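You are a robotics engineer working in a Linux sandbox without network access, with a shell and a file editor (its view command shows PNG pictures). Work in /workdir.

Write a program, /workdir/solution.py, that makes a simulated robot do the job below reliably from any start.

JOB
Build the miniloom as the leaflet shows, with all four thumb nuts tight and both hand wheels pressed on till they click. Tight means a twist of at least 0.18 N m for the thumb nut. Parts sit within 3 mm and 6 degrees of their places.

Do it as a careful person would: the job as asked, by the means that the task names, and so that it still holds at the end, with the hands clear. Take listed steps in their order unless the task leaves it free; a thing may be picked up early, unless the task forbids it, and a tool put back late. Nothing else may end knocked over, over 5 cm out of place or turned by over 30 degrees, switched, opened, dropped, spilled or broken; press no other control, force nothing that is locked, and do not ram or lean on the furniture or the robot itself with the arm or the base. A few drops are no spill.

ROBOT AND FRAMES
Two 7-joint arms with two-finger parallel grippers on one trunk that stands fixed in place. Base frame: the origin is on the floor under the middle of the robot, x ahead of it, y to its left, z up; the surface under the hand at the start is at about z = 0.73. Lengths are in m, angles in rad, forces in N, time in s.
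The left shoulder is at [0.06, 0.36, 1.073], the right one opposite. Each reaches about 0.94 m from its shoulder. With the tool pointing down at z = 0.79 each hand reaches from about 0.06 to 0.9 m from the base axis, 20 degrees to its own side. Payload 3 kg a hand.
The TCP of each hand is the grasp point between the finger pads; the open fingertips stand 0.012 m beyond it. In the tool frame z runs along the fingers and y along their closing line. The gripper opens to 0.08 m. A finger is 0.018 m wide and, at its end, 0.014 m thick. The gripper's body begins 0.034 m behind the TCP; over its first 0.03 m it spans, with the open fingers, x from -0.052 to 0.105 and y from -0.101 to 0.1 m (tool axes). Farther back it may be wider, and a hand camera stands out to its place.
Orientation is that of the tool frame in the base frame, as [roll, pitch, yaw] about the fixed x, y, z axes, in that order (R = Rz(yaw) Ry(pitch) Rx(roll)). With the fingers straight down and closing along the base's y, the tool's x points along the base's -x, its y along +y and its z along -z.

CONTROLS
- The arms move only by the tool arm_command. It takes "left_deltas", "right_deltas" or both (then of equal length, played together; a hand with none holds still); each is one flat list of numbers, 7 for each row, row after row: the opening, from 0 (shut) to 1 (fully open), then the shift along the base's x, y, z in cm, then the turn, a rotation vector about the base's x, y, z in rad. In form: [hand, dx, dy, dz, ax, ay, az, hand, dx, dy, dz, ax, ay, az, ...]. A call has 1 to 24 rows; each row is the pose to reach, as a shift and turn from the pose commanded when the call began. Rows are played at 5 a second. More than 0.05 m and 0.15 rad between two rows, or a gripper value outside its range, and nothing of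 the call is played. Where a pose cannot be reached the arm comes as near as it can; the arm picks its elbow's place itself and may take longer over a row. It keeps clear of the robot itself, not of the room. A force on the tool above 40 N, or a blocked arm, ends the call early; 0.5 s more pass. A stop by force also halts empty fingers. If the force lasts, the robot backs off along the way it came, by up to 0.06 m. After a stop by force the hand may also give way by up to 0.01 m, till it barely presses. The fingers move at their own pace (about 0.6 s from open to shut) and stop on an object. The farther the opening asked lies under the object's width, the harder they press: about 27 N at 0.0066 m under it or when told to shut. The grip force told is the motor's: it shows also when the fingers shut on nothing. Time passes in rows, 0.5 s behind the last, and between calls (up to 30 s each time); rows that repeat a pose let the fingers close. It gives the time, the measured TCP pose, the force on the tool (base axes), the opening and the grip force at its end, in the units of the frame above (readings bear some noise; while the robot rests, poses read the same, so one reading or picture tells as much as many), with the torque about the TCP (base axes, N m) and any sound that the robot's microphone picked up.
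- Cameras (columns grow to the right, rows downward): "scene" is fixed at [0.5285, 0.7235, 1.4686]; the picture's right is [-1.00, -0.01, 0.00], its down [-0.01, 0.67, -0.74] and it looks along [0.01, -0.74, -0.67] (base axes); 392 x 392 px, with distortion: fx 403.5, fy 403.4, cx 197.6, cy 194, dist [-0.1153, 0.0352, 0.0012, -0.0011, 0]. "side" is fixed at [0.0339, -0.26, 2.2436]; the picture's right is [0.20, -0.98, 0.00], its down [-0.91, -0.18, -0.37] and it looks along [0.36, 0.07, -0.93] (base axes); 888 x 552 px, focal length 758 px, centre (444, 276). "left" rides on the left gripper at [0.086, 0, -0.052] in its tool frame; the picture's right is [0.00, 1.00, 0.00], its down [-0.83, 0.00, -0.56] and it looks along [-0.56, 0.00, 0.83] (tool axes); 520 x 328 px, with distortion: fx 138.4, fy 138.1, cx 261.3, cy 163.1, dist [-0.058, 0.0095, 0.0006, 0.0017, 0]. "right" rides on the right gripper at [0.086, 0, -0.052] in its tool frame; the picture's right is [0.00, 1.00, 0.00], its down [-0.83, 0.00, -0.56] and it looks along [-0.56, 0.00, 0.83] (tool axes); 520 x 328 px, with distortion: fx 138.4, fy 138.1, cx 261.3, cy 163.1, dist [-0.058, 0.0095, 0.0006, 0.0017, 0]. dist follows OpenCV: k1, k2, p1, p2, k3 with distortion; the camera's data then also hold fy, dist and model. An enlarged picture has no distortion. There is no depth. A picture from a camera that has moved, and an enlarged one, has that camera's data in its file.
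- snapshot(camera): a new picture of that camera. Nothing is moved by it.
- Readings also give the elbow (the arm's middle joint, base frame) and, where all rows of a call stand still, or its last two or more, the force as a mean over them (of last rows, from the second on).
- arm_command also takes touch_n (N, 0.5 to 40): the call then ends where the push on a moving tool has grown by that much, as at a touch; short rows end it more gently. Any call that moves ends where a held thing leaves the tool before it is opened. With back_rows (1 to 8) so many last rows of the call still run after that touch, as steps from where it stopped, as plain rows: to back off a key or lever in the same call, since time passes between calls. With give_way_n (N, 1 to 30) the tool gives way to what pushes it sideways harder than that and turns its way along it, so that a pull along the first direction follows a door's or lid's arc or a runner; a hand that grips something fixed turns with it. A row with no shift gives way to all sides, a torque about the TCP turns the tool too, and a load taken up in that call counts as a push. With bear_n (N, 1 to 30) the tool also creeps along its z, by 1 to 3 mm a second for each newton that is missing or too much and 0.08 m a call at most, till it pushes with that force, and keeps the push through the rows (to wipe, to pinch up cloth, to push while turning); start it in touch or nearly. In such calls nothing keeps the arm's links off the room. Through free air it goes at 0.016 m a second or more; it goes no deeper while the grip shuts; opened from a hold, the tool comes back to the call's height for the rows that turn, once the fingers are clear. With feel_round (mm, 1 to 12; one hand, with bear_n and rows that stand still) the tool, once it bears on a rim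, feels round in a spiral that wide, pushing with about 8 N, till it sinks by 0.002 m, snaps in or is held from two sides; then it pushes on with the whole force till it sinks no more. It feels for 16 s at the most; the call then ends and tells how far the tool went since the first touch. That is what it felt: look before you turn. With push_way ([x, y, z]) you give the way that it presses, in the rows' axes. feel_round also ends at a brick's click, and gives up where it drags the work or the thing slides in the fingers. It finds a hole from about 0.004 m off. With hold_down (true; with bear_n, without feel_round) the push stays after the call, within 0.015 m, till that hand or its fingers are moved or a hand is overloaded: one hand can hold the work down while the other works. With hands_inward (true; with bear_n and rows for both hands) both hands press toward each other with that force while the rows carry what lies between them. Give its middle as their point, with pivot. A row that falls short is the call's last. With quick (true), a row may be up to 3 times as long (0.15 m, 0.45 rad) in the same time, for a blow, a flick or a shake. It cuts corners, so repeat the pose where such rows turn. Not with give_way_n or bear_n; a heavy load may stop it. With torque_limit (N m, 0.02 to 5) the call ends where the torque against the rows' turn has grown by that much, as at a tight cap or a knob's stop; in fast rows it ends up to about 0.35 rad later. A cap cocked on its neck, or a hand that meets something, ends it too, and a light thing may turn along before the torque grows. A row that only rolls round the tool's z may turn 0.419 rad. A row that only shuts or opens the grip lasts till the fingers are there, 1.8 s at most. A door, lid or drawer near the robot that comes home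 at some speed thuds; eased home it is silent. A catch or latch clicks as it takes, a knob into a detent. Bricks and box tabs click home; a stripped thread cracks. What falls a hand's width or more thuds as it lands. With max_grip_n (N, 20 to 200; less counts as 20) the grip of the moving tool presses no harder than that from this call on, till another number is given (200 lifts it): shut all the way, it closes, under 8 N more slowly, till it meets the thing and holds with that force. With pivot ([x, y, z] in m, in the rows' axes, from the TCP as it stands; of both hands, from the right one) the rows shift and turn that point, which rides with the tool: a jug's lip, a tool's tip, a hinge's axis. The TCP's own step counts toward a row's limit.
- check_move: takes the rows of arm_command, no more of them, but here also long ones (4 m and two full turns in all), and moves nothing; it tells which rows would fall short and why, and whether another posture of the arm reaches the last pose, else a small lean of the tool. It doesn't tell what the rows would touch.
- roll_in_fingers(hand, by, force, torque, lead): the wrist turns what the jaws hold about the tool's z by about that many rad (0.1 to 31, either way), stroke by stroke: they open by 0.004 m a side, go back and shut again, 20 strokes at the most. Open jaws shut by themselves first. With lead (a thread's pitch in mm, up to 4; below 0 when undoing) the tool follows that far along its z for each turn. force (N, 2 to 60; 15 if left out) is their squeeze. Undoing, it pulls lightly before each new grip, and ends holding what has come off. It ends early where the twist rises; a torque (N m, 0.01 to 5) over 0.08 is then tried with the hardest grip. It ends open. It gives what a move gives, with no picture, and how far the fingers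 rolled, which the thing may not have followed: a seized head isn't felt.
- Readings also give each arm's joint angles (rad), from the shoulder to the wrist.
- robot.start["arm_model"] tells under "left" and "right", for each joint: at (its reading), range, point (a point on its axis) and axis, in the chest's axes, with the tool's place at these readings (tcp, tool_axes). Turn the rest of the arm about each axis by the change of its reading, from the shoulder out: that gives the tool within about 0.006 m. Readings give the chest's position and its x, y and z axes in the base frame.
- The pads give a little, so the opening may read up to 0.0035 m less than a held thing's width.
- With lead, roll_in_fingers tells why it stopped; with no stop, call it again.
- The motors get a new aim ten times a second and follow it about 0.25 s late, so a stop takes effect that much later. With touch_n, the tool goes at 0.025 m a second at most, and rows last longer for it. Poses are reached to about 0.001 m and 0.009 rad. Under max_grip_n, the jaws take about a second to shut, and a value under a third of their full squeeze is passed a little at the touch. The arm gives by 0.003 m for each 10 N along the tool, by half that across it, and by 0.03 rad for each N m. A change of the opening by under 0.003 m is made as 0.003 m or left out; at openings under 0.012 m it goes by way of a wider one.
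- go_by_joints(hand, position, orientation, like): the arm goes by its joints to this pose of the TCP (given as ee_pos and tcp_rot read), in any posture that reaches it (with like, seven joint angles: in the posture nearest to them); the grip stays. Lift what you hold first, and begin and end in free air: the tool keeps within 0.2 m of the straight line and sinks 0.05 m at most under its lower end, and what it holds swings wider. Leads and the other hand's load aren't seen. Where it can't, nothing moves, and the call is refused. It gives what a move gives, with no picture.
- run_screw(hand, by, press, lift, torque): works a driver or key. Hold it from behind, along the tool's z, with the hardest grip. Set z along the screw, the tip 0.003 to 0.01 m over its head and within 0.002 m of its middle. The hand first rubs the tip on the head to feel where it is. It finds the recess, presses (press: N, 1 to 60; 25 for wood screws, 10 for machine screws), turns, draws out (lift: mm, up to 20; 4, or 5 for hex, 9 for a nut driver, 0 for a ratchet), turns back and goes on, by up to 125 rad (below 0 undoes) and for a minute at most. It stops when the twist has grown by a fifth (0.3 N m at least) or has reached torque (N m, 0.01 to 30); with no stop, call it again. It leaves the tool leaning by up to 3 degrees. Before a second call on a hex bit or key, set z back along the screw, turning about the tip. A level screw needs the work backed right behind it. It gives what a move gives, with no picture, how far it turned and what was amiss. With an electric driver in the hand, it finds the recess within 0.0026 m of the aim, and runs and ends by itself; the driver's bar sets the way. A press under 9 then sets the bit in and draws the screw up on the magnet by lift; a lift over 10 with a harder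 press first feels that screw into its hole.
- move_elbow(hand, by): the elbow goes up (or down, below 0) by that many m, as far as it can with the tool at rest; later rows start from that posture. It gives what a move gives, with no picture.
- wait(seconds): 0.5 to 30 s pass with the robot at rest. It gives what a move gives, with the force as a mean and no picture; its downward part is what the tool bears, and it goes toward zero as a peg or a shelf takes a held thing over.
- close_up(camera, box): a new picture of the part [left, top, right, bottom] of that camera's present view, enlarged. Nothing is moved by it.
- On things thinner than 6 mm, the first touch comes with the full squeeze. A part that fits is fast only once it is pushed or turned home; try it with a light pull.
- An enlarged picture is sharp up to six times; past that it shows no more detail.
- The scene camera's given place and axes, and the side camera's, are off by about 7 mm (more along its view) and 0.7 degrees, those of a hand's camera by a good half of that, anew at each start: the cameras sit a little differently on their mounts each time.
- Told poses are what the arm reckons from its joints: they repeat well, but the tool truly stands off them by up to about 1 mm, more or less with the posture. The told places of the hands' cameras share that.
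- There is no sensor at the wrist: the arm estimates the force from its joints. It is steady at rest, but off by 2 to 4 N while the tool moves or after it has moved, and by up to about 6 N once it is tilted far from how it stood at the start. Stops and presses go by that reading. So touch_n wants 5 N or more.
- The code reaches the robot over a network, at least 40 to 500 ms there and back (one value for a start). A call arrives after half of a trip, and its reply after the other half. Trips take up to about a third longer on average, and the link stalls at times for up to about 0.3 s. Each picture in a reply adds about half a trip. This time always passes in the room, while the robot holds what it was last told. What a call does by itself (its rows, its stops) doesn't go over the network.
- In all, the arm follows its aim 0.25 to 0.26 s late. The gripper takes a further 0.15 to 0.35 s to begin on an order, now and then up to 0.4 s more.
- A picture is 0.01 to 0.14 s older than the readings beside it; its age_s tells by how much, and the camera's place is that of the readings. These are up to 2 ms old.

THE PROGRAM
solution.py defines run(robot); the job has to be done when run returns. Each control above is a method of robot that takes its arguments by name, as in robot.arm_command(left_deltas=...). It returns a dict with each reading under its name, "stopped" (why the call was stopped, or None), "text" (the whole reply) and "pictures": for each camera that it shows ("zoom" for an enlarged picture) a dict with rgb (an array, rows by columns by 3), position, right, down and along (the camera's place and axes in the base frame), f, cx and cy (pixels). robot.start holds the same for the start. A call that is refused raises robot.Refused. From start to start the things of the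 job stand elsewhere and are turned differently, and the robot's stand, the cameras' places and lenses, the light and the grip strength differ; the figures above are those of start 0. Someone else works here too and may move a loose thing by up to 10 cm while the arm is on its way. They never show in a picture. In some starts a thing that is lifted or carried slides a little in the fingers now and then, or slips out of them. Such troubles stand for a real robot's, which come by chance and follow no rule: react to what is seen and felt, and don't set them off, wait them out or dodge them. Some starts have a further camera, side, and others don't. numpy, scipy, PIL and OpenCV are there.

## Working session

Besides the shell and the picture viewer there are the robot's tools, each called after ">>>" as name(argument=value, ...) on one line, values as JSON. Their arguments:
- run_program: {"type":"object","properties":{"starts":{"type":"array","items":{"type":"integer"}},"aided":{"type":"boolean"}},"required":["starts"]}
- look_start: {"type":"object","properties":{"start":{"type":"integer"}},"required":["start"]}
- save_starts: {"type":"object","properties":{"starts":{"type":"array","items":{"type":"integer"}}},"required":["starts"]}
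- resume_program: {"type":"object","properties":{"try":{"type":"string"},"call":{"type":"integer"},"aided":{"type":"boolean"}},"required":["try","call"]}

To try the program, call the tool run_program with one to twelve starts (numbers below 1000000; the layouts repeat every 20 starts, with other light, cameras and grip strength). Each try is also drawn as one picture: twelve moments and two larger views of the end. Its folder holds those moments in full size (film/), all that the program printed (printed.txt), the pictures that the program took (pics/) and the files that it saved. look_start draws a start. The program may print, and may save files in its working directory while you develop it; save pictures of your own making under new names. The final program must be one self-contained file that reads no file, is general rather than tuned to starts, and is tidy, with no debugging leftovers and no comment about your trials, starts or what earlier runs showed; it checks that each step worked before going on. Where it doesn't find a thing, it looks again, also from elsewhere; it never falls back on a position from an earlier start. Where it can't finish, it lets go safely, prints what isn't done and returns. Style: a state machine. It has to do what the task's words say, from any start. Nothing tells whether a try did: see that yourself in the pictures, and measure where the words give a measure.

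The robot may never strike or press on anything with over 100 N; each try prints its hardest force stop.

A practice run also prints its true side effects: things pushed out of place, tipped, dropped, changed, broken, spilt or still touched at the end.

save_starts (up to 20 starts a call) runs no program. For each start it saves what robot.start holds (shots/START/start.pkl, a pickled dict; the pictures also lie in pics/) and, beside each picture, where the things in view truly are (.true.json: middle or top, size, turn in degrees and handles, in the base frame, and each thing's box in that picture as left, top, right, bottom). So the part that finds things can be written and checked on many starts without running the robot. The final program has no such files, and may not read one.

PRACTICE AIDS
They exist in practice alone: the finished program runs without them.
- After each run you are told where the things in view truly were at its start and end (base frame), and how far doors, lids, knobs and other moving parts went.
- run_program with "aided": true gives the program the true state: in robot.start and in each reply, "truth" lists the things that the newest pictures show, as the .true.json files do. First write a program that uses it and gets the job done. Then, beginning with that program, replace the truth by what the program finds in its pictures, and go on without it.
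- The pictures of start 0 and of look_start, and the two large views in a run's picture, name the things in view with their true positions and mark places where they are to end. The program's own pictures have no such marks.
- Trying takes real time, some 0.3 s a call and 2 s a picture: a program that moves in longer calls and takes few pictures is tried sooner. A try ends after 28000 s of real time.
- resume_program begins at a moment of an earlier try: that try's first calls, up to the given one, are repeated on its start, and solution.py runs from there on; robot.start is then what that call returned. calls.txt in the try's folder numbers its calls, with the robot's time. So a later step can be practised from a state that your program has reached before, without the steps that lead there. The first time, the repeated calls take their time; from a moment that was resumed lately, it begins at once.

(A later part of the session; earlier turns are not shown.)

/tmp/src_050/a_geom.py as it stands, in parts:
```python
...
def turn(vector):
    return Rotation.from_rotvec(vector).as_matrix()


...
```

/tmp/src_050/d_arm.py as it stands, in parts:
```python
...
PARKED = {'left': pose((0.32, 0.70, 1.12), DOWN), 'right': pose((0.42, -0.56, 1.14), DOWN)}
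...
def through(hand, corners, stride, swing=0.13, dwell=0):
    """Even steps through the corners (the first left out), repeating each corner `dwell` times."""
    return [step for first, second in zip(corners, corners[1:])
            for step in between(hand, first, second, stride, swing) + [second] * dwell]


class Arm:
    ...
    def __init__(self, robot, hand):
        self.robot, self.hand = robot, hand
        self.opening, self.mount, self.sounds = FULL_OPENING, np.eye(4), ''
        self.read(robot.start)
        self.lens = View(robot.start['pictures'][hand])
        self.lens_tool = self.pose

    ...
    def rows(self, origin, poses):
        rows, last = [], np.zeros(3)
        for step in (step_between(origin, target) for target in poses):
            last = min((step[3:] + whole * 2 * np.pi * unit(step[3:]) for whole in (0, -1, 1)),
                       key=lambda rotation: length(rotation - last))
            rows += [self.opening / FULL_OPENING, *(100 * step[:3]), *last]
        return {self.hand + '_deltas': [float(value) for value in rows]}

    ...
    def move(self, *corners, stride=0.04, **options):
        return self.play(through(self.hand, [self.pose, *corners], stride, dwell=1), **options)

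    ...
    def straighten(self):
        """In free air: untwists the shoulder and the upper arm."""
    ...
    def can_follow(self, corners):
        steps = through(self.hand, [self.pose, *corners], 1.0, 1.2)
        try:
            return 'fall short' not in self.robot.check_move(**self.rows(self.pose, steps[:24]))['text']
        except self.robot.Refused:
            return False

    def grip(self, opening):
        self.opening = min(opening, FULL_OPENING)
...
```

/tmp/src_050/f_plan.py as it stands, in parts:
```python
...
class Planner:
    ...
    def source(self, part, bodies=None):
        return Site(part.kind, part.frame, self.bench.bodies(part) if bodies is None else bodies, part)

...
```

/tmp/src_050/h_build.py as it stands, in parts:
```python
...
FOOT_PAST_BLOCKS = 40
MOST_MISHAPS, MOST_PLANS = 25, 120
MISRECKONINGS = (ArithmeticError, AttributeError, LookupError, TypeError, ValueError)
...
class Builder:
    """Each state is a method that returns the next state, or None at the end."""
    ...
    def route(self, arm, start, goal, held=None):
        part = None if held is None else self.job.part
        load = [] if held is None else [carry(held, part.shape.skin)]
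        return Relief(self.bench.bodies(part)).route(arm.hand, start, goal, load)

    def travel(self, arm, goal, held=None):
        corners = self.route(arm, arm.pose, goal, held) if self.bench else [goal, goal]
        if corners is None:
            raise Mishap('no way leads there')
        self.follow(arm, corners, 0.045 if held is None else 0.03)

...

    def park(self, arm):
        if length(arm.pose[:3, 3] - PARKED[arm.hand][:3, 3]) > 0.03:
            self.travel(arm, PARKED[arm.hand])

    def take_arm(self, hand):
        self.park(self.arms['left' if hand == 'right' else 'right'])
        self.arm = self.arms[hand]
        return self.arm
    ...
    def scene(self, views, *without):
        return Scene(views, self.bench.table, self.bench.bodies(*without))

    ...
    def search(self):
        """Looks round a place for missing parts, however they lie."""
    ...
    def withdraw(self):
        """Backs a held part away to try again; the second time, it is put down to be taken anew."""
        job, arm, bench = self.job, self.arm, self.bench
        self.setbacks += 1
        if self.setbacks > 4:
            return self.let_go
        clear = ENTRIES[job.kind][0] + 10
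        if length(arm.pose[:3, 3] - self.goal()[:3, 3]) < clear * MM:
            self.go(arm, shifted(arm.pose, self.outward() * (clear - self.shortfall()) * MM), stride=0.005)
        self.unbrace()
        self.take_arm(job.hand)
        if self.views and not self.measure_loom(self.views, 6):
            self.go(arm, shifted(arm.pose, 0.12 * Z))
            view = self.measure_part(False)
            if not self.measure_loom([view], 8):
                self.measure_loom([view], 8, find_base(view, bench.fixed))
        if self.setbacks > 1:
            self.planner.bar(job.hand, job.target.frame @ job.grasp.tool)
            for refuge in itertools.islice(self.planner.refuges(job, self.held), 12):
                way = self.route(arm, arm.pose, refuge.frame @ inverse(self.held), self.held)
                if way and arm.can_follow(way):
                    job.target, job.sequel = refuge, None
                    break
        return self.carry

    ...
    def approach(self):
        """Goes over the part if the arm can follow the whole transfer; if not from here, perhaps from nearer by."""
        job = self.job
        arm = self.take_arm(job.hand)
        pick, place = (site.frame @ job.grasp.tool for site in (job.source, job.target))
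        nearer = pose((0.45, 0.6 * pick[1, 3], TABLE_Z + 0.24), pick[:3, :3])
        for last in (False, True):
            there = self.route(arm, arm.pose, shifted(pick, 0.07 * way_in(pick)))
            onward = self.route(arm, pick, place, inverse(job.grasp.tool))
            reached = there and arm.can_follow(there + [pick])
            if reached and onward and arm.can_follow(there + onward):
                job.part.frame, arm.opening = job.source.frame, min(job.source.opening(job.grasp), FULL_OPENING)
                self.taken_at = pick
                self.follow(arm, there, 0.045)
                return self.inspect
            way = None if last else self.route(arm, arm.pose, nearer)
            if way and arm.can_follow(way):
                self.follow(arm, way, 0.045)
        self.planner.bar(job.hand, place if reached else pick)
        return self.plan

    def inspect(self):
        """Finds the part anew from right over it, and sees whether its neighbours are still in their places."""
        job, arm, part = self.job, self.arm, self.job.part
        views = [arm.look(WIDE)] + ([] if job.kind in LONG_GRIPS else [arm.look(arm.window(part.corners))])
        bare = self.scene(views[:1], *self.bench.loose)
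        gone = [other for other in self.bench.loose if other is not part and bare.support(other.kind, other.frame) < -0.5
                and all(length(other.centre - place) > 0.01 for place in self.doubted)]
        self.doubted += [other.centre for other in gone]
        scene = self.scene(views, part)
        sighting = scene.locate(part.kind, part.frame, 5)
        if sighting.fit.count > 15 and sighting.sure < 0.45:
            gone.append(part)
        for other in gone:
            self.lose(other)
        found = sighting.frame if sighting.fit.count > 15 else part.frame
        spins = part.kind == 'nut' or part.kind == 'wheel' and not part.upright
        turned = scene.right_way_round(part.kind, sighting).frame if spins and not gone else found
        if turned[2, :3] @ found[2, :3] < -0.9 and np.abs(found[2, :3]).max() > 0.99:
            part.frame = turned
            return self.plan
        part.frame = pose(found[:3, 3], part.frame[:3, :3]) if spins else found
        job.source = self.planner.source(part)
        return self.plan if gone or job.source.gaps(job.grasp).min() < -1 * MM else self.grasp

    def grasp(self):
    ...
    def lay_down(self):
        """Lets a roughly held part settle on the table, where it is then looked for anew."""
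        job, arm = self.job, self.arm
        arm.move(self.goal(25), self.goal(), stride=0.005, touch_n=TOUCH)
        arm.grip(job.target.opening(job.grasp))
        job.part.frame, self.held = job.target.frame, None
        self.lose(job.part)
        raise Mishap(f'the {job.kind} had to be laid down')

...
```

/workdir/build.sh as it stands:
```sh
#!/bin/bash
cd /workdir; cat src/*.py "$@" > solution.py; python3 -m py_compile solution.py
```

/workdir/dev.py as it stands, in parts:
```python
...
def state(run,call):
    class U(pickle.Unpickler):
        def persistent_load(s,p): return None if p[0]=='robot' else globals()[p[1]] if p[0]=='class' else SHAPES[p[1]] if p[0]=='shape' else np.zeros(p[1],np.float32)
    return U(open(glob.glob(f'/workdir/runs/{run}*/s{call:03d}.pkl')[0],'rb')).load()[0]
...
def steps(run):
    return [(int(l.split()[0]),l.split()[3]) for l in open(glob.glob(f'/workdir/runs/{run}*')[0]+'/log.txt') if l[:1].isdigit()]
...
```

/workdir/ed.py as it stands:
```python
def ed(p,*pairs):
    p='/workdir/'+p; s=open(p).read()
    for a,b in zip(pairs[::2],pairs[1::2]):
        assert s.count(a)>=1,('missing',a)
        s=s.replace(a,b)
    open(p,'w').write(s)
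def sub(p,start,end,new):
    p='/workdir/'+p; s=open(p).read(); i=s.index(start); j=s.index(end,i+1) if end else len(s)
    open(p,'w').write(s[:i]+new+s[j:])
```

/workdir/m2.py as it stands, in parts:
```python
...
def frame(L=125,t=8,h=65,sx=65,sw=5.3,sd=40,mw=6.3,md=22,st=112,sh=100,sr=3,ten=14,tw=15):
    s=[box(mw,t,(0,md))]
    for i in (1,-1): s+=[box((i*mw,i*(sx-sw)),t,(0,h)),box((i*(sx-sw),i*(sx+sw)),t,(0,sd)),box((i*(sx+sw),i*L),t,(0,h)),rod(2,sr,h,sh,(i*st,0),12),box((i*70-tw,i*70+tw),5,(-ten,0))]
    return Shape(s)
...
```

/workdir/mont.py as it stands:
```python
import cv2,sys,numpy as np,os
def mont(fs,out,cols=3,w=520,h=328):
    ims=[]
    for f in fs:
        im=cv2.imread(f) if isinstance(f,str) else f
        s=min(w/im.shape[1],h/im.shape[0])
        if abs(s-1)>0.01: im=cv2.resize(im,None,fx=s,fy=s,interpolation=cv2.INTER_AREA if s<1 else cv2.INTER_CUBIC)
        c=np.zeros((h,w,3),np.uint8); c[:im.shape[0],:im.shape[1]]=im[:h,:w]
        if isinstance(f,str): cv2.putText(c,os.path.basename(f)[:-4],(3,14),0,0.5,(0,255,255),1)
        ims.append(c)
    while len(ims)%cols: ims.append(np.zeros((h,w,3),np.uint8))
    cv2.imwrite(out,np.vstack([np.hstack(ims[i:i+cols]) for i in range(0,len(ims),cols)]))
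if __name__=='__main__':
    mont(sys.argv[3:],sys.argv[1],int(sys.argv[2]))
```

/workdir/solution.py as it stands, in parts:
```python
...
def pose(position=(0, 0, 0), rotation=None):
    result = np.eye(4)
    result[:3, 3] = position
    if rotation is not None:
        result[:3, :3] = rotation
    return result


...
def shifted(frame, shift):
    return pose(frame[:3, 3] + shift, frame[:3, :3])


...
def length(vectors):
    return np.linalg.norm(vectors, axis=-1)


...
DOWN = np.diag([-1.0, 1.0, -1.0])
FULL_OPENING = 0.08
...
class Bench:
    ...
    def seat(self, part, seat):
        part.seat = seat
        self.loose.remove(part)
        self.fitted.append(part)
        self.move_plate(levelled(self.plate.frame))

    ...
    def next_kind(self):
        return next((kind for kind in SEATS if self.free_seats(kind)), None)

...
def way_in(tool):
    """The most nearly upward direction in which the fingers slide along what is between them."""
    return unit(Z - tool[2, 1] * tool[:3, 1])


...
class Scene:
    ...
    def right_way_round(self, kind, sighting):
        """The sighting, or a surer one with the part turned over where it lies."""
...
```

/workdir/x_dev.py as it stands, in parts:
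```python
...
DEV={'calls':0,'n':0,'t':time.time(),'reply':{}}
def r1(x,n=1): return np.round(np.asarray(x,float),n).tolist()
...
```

```bash
cd /workdir
python3 - <<'E'
from ed import *
ed('src/d_arm.py',
"""        self.opening, self.mount, self.sounds = FULL_OPENING, np.eye(4), ''
""","""        self.opening, self.mount, self.sounds, self.crowded = FULL_OPENING, np.eye(4), '', False
""",
"""        try:
            return 'fall short' not in self.robot.check_move(**self.rows(self.pose, steps[:24]))['text']
        except self.robot.Refused:
            return False
""","""        try:
            verdict = self.robot.check_move(**self.rows(self.pose, steps[:24]))['text']
        except self.robot.Refused:
            return False
        self.crowded |= 'other arm' in verdict
        return 'fall short' not in verdict
""")
ed('src/h_build.py',
"""        if length(arm.pose[:3, 3] - PARKED[arm.hand][:3, 3]) > 0.03:
            self.travel(arm, PARKED[arm.hand])

    def take_arm(self, hand):
        self.park(self.arms['left' if hand == 'right' else 'right'])
""","""        place = shifted(PARKED[arm.hand], 0.2 * raised * Z)
        if length(arm.pose[:3, 3] - place[:3, 3]) > 0.03:
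            self.travel(arm, place)

    def take_arm(self, hand):
        \"\"\"Parks the other arm, and higher than usual if it has been in this one's way.\"\"\"
        self.park(self.arms['left' if hand == 'right' else 'right'], self.arms[hand].crowded)
""",
"def park(self, arm):","def park(self, arm, raised=False):",
"""            way = None if last else self.route(arm, arm.pose, nearer)
""","""            self.take_arm(job.hand)
            way = None if last else self.route(arm, arm.pose, nearer)
""",
"""        job.part.frame, self.held = job.target.frame, None
        if job.target.seat is not None:
            self.bench.seat(""","""        job.part.frame, self.held, arm.crowded = job.target.frame, None, False
        if job.target.seat is not None:
            self.bench.seat(""",
"""        turned = scene.right_way_round(part.kind, sighting).frame if spins and not gone else found
""","""        telling = spins and not gone and (part.kind == 'wheel' or arm.pose[2, 2] < -0.95)
        turned = scene.right_way_round(part.kind, sighting).frame if telling else found
""",
"MOST_MISHAPS, MOST_PLANS = 25, 120","MOST_MISHAPS, MOST_PLANS = 25, 160")
E
cat > /tmp/exp.py <<'E'

def EXP(B,n):
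    for a in B.arms.values():
        a.crowded=False
    job=B.job; arm=B.take_arm(job.hand); other=B.arms['right']
    pick, place = (site.frame @ job.grasp.tool for site in (job.source, job.target))
    for p in ((0.42,-0.56,1.14),(0.42,-0.56,1.24),(0.42,-0.56,1.34),(0.52,-0.56,1.34),(0.58,-0.56,1.2),(0.42,-0.56,1.14)):
        B.travel(other,pose(p,DOWN))
        there = B.route(arm, arm.pose, shifted(pick, 0.07 * way_in(pick)))
        print(p, arm.can_follow(there+[pick]), r1(other.joints,2), DEV['reply'].get('right_elbow'))
    arm.crowded=False
    return getattr(B,n)
def STOP(B,n): return B.bench.next_kind()=='block'
E
ls runs/050_start463/s53*.pkl; grep -n "^53[0-9] " runs/050_start463/log.txt | cut -c1-120; ./res.sh 050_start463 538 /tmp/exp.py; tail -5 solution.py
```

```text
runs/050_start463/s538.pkl
388:538 t1098 r1524 plan 
389:538 t1098 r1524 approach == left nut mid 0 pitch 0 cost 1.8 from [-116.0, -442.0, -14.0] to [106.0, 91.0, 94.0] 
        there = B.route(arm, arm.pose, shifted(pick, 0.07 * way_in(pick)))
        print(p, arm.can_follow(there+[pick]), r1(other.joints,2), DEV['reply'].get('right_elbow'))
    arm.crowded=False
    return getattr(B,n)
def STOP(B,n): return B.bench.next_kind()=='block'
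```

>>> resume_program(try="050_start463", call=538)

```text
start 463: the program crashed; ended at 1132 s after 1 calls; force stops 2, the hardest at 40 N; side effects: sl block0 is still touched; sl nut3 is still touched; picture: runs/051_start463/film.png
truly, at the start (base frame, m): side frame middle [0.43, 0.245, 0.79], turned -90.0 degrees; keeper strip middle [0.423, 0.294, 0.735], turned -88.0 degrees; cross rail middle [0.42, 0.349, 0.736], turned 2.0 degrees; loom beam middle [0.524, 0.418, 0.743], turned -87.0 degrees; heddle block middle [0.229, 0.077, 0.76], turned -54.0 degrees; side frame middle [0.43, -0.115, 0.79], turned -90.0 degrees; keeper strip middle [0.389, -0.168, 0.735], turned -91.0 degrees; cross rail middle [0.383, -0.217, 0.736], turned -7.0 degrees; loom beam middle [0.524, -0.287, 0.743], turned -90.0 degrees; heddle block middle [0.245, -0.237, 0.76], turned -139.0 degrees; stretcher middle [0.43, 0.468, 0.747], turned 0.0 degrees; small heddle middle [0.43, -0.338, 0.773], turned 0.0 degrees; thumb nut middle [0.226, 0.2, 0.736], turned 171.0 degrees; thumb nut middle [0.26, 0.314, 0.736], turned 122.0 degrees; hand wheel middle [0.25, 0.44, 0.761], turned 90.0 degrees; thumb nut middle [0.326, -0.284, 0.736], turned 105.0 degrees
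truly, at the end (base frame, m): side frame middle [0.314, 0.123, 0.794], turned -65.0 degrees; keeper strip middle [0.314, 0.123, 0.821], turned 115.0 degrees; cross rail middle [0.256, -0.005, 0.832], turned -64.0 degrees; loom beam middle [0.297, 0.009, 0.795], turned 25.0 degrees; heddle block middle [0.15, 0.044, 0.748], turned 24.0 degrees; side frame middle [0.392, -0.04, 0.794], turned -64.0 degrees; keeper strip middle [0.392, -0.039, 0.821], turned 116.0 degrees; cross rail middle [0.451, 0.087, 0.832], turned 116.0 degrees; loom beam middle [0.414, 0.064, 0.795], turned 26.0 degrees; heddle block middle [0.245, -0.237, 0.76], turned -139.0 degrees; stretcher middle [0.353, 0.042, 0.775], turned -64.0 degrees; small heddle middle [0.43, -0.338, 0.773], turned 0.0 degrees; thumb nut middle [0.226, 0.2, 0.736], turned 171.0 degrees; thumb nut middle [0.295, -0.087, 0.844], turned -17.0 degrees; hand wheel middle [0.25, 0.44, 0.761], turned 90.0 degrees; thumb nut middle [0.326, -0.284, 0.736], turned 105.0 degrees
Traceback (most recent call last):
  File "solution.py", line 2414, in run
    state=EXP(B,n)
  File "solution.py", line 2424, in EXP
    job=B.job; arm=B.take_arm(job.hand); other=B.arms['right']
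                   ~~~~~~~~~~^^^^^^^^^^
  File "solution.py", line 1699, in take_arm
    self.park(self.arms['left' if hand == 'right' else 'right'], self.arms[hand].crowded)
    ~~~~~~~~~^^^^^^^^^^^^^^^^^^^^^^^^^^^^^^^^^^^^^^^^^^^^^^^^^^^^^^^^^^^^^^^^^^^^^^^^^^^^
  File "solution.py", line 1695, in park
    self.travel(arm, place)
    ~~~~~~~~~~~^^^^^^^^^^^^
  File "solution.py", line 1677, in travel
    self.follow(arm, corners, 0.045 if held is None else 0.03)
    ~~~~~~~~~~~^^^^^^^^^^^^^^^^^^^^^^^^^^^^^^^^^^^^^^^^^^^^^^^
  File "solution.py", line 1681, in follow
    self.go(arm, *corners[:-1], stride=stride)
    ~~~~~~~^^^^^^^^^^^^^^^^^^^^^^^^^^^^^^^^^^^
  File "solution.py", line 1690, in go
    raise Mishap(stopped)
<run_path>.Mishap: stopped in row 11 (right hand): the force on the tool passed its limit at 40 N (the readings are from after the stop); the commanded pose is now the measured one
```

View /workdir/runs/051_start463/film.png

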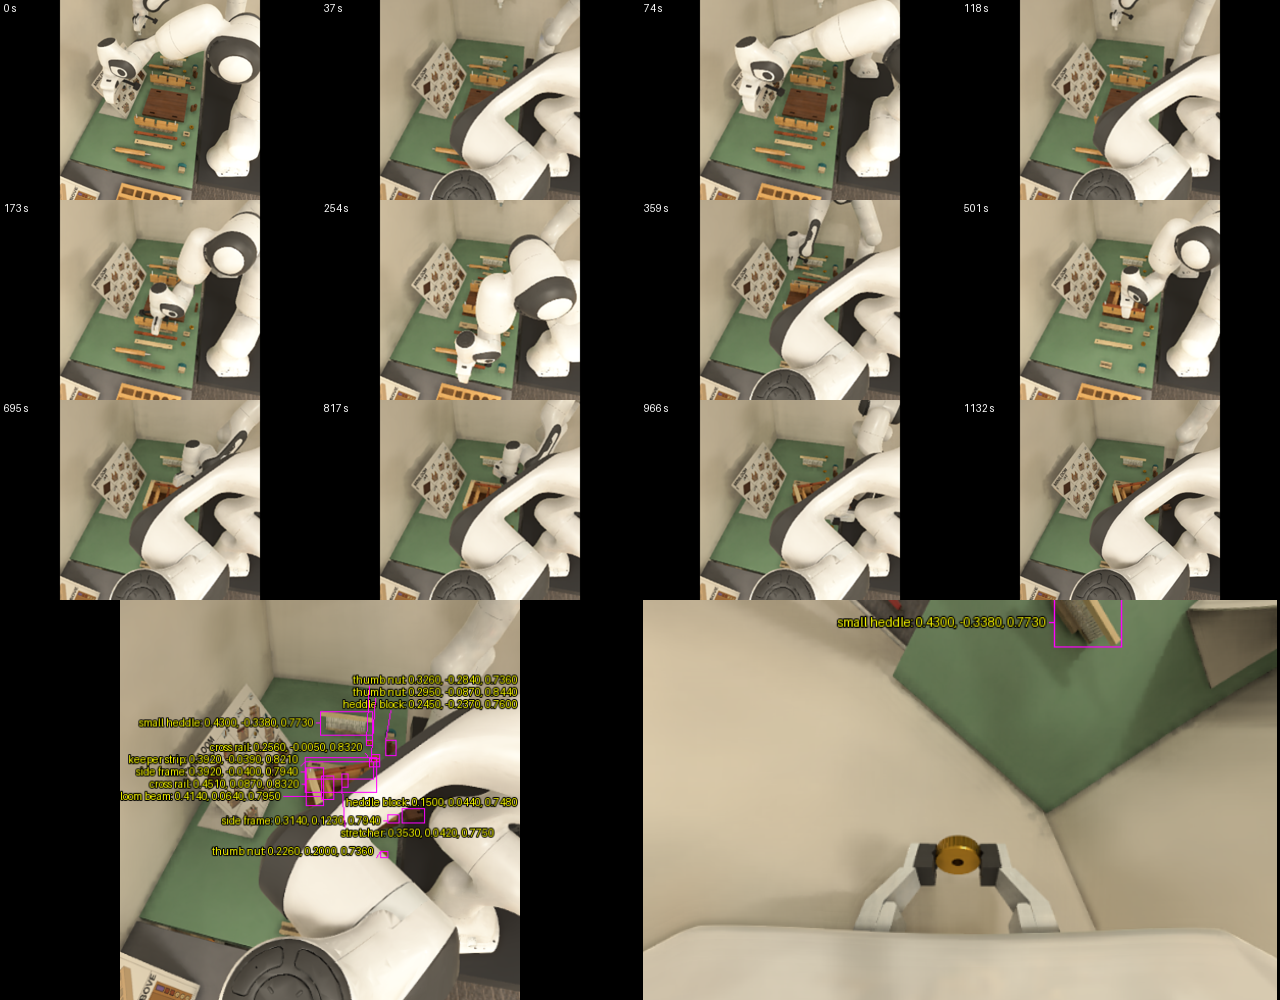

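```bash
cd /workdir; cat > /tmp/exp2.py <<'E'

def run(robot):
    B=Builder(robot); L,R=B.arms['left'],B.arms['right']
    def ok(arm,p,yaw):
        pick=pose(p,turn(Z*yaw)@DOWN); over=shifted(pick,0.17*Z)
        steps=through(arm.hand,[arm.pose,over,shifted(pick,0.07*Z),pick],1.0,1.2)
        t=robot.check_move(**arm.rows(arm.pose,steps))['text']
        import re
        m=re.search(r'\(row \d+: ([^;]*); short by ([\d.]+)',t)
        return 'ok' if 'fall short' not in t else (('ARM ' if 'other arm' in t else m.group(1)[:25]+' ')+m.group(2) if m else t[:60])
    for arm,other,parks,s in ((L,R,((0.42,-0.56,1.14),(0.42,-0.56,1.34),(0.52,-0.56,1.34),(0.6,-0.56,1.2)),-1),(R,L,((0.32,0.70,1.12),(0.32,0.70,1.32)),1)):
        other.move(pose(parks[0],DOWN)); other.straighten()
        arm.move(pose((0.45,0.2*s,0.97),DOWN)); arm.straighten()
        for p in parks:
            print('park',p,other.move(pose(p,DOWN)),np.round(other.joints,2))
            for q in ((0.289,0.378*s,0.745),(0.25,0.3*s,0.745),(0.33,0.33*s,0.745)):
                print('   ',q,[ok(arm,q,y) for y in (0,0.8*s,1.6*s,2.4*s)])
        arm.move(pose((0.45,-0.2*s,1.1),DOWN))
E
./build.sh /tmp/exp2.py
```

```text
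(no output)
```

>>> run_program(starts=[463], aided=true)

```text
start 463: the program ran to its end; ended at 56 s after 86 calls; force stops 0; side effects: none; picture: runs/052_start463/film.png
truly, at the start (base frame, m): side frame middle [0.43, 0.245, 0.79], turned -90.0 degrees; keeper strip middle [0.423, 0.294, 0.735], turned -88.0 degrees; cross rail middle [0.42, 0.349, 0.736], turned 2.0 degrees; loom beam middle [0.524, 0.418, 0.743], turned -87.0 degrees; heddle block middle [0.229, 0.077, 0.76], turned -54.0 degrees; side frame middle [0.43, -0.115, 0.79], turned -90.0 degrees; keeper strip middle [0.389, -0.168, 0.735], turned -91.0 degrees; cross rail middle [0.383, -0.217, 0.736], turned -7.0 degrees; loom beam middle [0.524, -0.287, 0.743], turned -90.0 degrees; heddle block middle [0.245, -0.237, 0.76], turned -139.0 degrees; stretcher middle [0.43, 0.468, 0.747], turned 0.0 degrees; small heddle middle [0.43, -0.338, 0.773], turned 0.0 degrees; thumb nut middle [0.226, 0.2, 0.736], turned 171.0 degrees; thumb nut middle [0.26, 0.314, 0.736], turned 122.0 degrees; hand wheel middle [0.25, 0.44, 0.761], turned 90.0 degrees; thumb nut middle [0.326, -0.284, 0.736], turned 105.0 degrees
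truly, at the end (base frame, m): side frame middle [0.43, 0.245, 0.79], turned -90.0 degrees; keeper strip middle [0.423, 0.294, 0.735], turned -88.0 degrees; cross rail middle [0.42, 0.349, 0.736], turned 2.0 degrees; loom beam middle [0.524, 0.418, 0.743], turned -87.0 degrees; heddle block middle [0.229, 0.077, 0.76], turned -54.0 degrees; side frame middle [0.43, -0.115, 0.79], turned -90.0 degrees; keeper strip middle [0.389, -0.168, 0.735], turned -91.0 degrees; cross rail middle [0.383, -0.217, 0.736], turned -7.0 degrees; loom beam middle [0.524, -0.287, 0.743], turned -90.0 degrees; heddle block middle [0.245, -0.237, 0.76], turned -139.0 degrees; stretcher middle [0.43, 0.468, 0.747], turned 0.0 degrees; small heddle middle [0.43, -0.338, 0.773], turned 0.0 degrees; thumb nut middle [0.226, 0.2, 0.736], turned 171.0 degrees; thumb nut middle [0.26, 0.314, 0.736], turned 122.0 degrees; hand wheel middle [0.25, 0.44, 0.761], turned 90.0 degrees; thumb nut middle [0.326, -0.284, 0.736], turned 105.0 degrees
park (0.42, -0.56, 1.14) None [-0.18 -0.48 -0.28  2.36 -0.13  1.25 -0.39]
    (0.289, -0.378, 0.745) ['ok', 'ok', 'ok', 'ok']
    (0.25, -0.3, 0.745) ['the arm would meet the ro 0.038', 'ok', 'the arm would meet the ro 0.036', 'ok']
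    (0.33, -0.33, 0.745) ['ok', 'ok', 'ok', 'ok']
park (0.42, -0.56, 1.34) None [-0.16 -0.39 -0.25  1.76 -0.1   1.76 -0.41]
    (0.289, -0.378, 0.745) ['ok', 'ok', 'ok', 'ok']
    (0.25, -0.3, 0.745) ['the arm would meet the ro 0.038', 'ok', 'the arm would meet the ro 0.036', 'ok']
    (0.33, -0.33, 0.745) ['ok', 'ok', 'ok', 'ok']
park (0.52, -0.56, 1.34) None [-0.13 -0.1  -0.25  1.48 -0.03  1.75 -0.39]
    (0.289, -0.378, 0.745) ['ok', 'ok', 'ok', 'ok']
    (0.25, -0.3, 0.745) ['the arm would meet the ro 0.038', 'ok', 'the arm would meet the ro 0.036', 'ok']
    (0.33, -0.33, 0.745) ['ok', 'ok', 'ok', 'ok']
park (0.6, -0.56, 1.2) None [-0.12  0.04 -0.24  1.68  0.01  1.42 -0.36]
    (0.289, -0.378, 0.745) ['ok', 'ok', 'ok', 'ok']
    (0.25, -0.3, 0.745) ['the arm would meet the ro 0.038', 'ok', 'the arm would meet the ro 0.036', 'ok']
    (0.33, -0.33, 0.745) ['ok', 'ok', 'ok', 'ok']
park (0.32, 0.7, 1.12) None [-0.85 -0.4  -0.06  2.35 -0.03  1.19 -0.9 ]
    (0.289, 0.378, 0.745) ['ARM 0.025', 'ARM 0.021', 'ARM 0.021', 'ARM 0.02']
    (0.25, 0.3, 0.745) ['the arm would meet the ro 0.038', 'ok', 'ARM 0.024', 'ok']
    (0.33, 0.33, 0.745) ['ok', 'ok', 'ok', 'ok']
park (0.32, 0.7, 1.32) None [-0.81 -0.35 -0.08  1.8  -0.03  1.69 -0.88]
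    (0.289, 0.378, 0.745) ['ARM 0.025', 'ARM 0.021', 'ARM 0.021', 'ARM 0.02']
    (0.25, 0.3, 0.745) ['the arm would meet the ro 0.038', 'ok', 'ARM 0.024', 'ok']
    (0.33, 0.33, 0.745) ['ok', 'ok', 'ok', 'ok']
```

```bash
cd /workdir && ./build.sh && cat > /tmp/q.py <<'E'
from dev import *
for c in (538,546,552,618):
    B=state('050_start463',c)
    print(c,[(h,np.round(a.pose[:3,3],3).tolist(),np.round(a.joints,2).tolist()) for h,a in B.arms.items()])
    j=B.job; print(np.round(j.source.frame@j.grasp.tool,3)[:3].tolist())
E
python3 /tmp/q.py; sed -n 535,552p runs/050_start463/calls.txt | cut -c1-260
```

```text
538 [('left', [0.321, 0.7, 1.12], [-0.85, -0.4, -0.06, 2.36, -0.02, 1.18, -0.9]), ('right', [0.373, -0.388, 1.008], [-0.05, -0.63, -0.11, 2.83, 0.08, 1.01, -2.08])]
[[0.128, 0.992, 0.0, 0.289], [0.992, -0.128, 0.0, -0.378], [0.0, 0.0, -1.0, 0.744]]
546 [('left', [0.45, -0.227, 0.971], [0.79, 0.59, 0.24, 1.5, -0.15, 1.07, -0.63]), ('right', [0.42, -0.56, 1.14], [-0.59, -0.46, 0.07, 2.36, 0.04, 1.24, -0.54])]
[[0.128, 0.992, 0.0, 0.289], [0.992, -0.128, 0.0, -0.378], [0.0, 0.0, -1.0, 0.744]]
552 [('left', [0.45, -0.226, 0.97], [0.79, 0.59, 0.24, 1.51, -0.15, 1.06, -0.63]), ('right', [0.42, -0.56, 1.14], [-0.59, -0.46, 0.07, 2.36, 0.04, 1.24, -0.54])]
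[[0.128, 0.992, 0.0, 0.289], [0.992, -0.128, 0.0, -0.378], [0.0, 0.0, -1.0, 0.744]]
618 [('left', [0.449, -0.227, 0.97], [0.79, 0.59, 0.25, 1.51, -0.16, 1.06, -0.63]), ('right', [0.42, -0.56, 1.14], [-0.59, -0.46, 0.07, 2.36, 0.04, 1.24, -0.54])]
[[0.128, 0.992, 0.0, 0.289], [0.992, -0.128, 0.0, -0.378], [0.0, 0.0, -1.0, 0.744]]
535 1097.5 s go_by_joints
536 1097.7 s close_up
537 1104.8 s arm_command
538 1105.1 s check_move
539 1105.4 s check_move
540 1111.4 s arm_command
541 1113.6 s arm_command
542 1115.3 s move_elbow
543 1115.7 s check_move
544 1115.9 s check_move
545 1116.4 s check_move
546 1116.7 s check_move
547 1116.9 s check_move
548 1118.5 s arm_command
549 1118.8 s check_move
550 1119.1 s check_move
551 1119.6 s check_move
552 1119.8 s check_move
```

```bash
cd /workdir && cp /tmp/src_050/*.py src/ && python3 - <<'E'
from ed import *
ed('src/h_build.py',
"""        turned = scene.right_way_round(part.kind, sighting).frame if spins and not gone else found
""","""        telling = spins and not gone and (part.kind == 'wheel' or arm.pose[2, 2] < -0.95)
        turned = scene.right_way_round(part.kind, sighting).frame if telling else found
""",
'''        """Finds the part anew from right over it, and sees whether its neighbours are still in their places."""''',
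'''        """Finds the part anew from right over it, and sees whether its neighbours are still in their places.
        Which way up a nut lies is judged only with the tool upright, when the camera sees it at a slant."""''',
"MOST_MISHAPS, MOST_PLANS = 25, 120","MOST_MISHAPS, MOST_PLANS = 25, 200")
E
diff -r src /tmp/src_050; ./build.sh; python3 lint.py; tail -3 solution.py; grep -nE "open\(|pickle|truth|DEV" solution.py; rm -rf /tmp/src_053; cp -r src /tmp/src_053
```

```text
diff -r src/h_build.py /tmp/src_050/h_build.py
14c14
< MOST_MISHAPS, MOST_PLANS = 25, 200
---
> MOST_MISHAPS, MOST_PLANS = 25, 120
370,371c370
<         """Finds the part anew from right over it, and sees whether its neighbours are still in their places.
<         Which way up a nut lies is judged only with the tool upright, when the camera sees it at a slant."""
---
>         """Finds the part anew from right over it, and sees whether its neighbours are still in their places."""
386,387c385
<         telling = spins and not gone and (part.kind == 'wheel' or arm.pose[2, 2] < -0.95)
<         turned = scene.right_way_round(part.kind, sighting).frame if telling else found
---
>         turned = scene.right_way_round(part.kind, sighting).frame if spins and not gone else found
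undefined set() unused set()
self? set() long [] 2312

def run(robot):
    Builder(robot).run()
```

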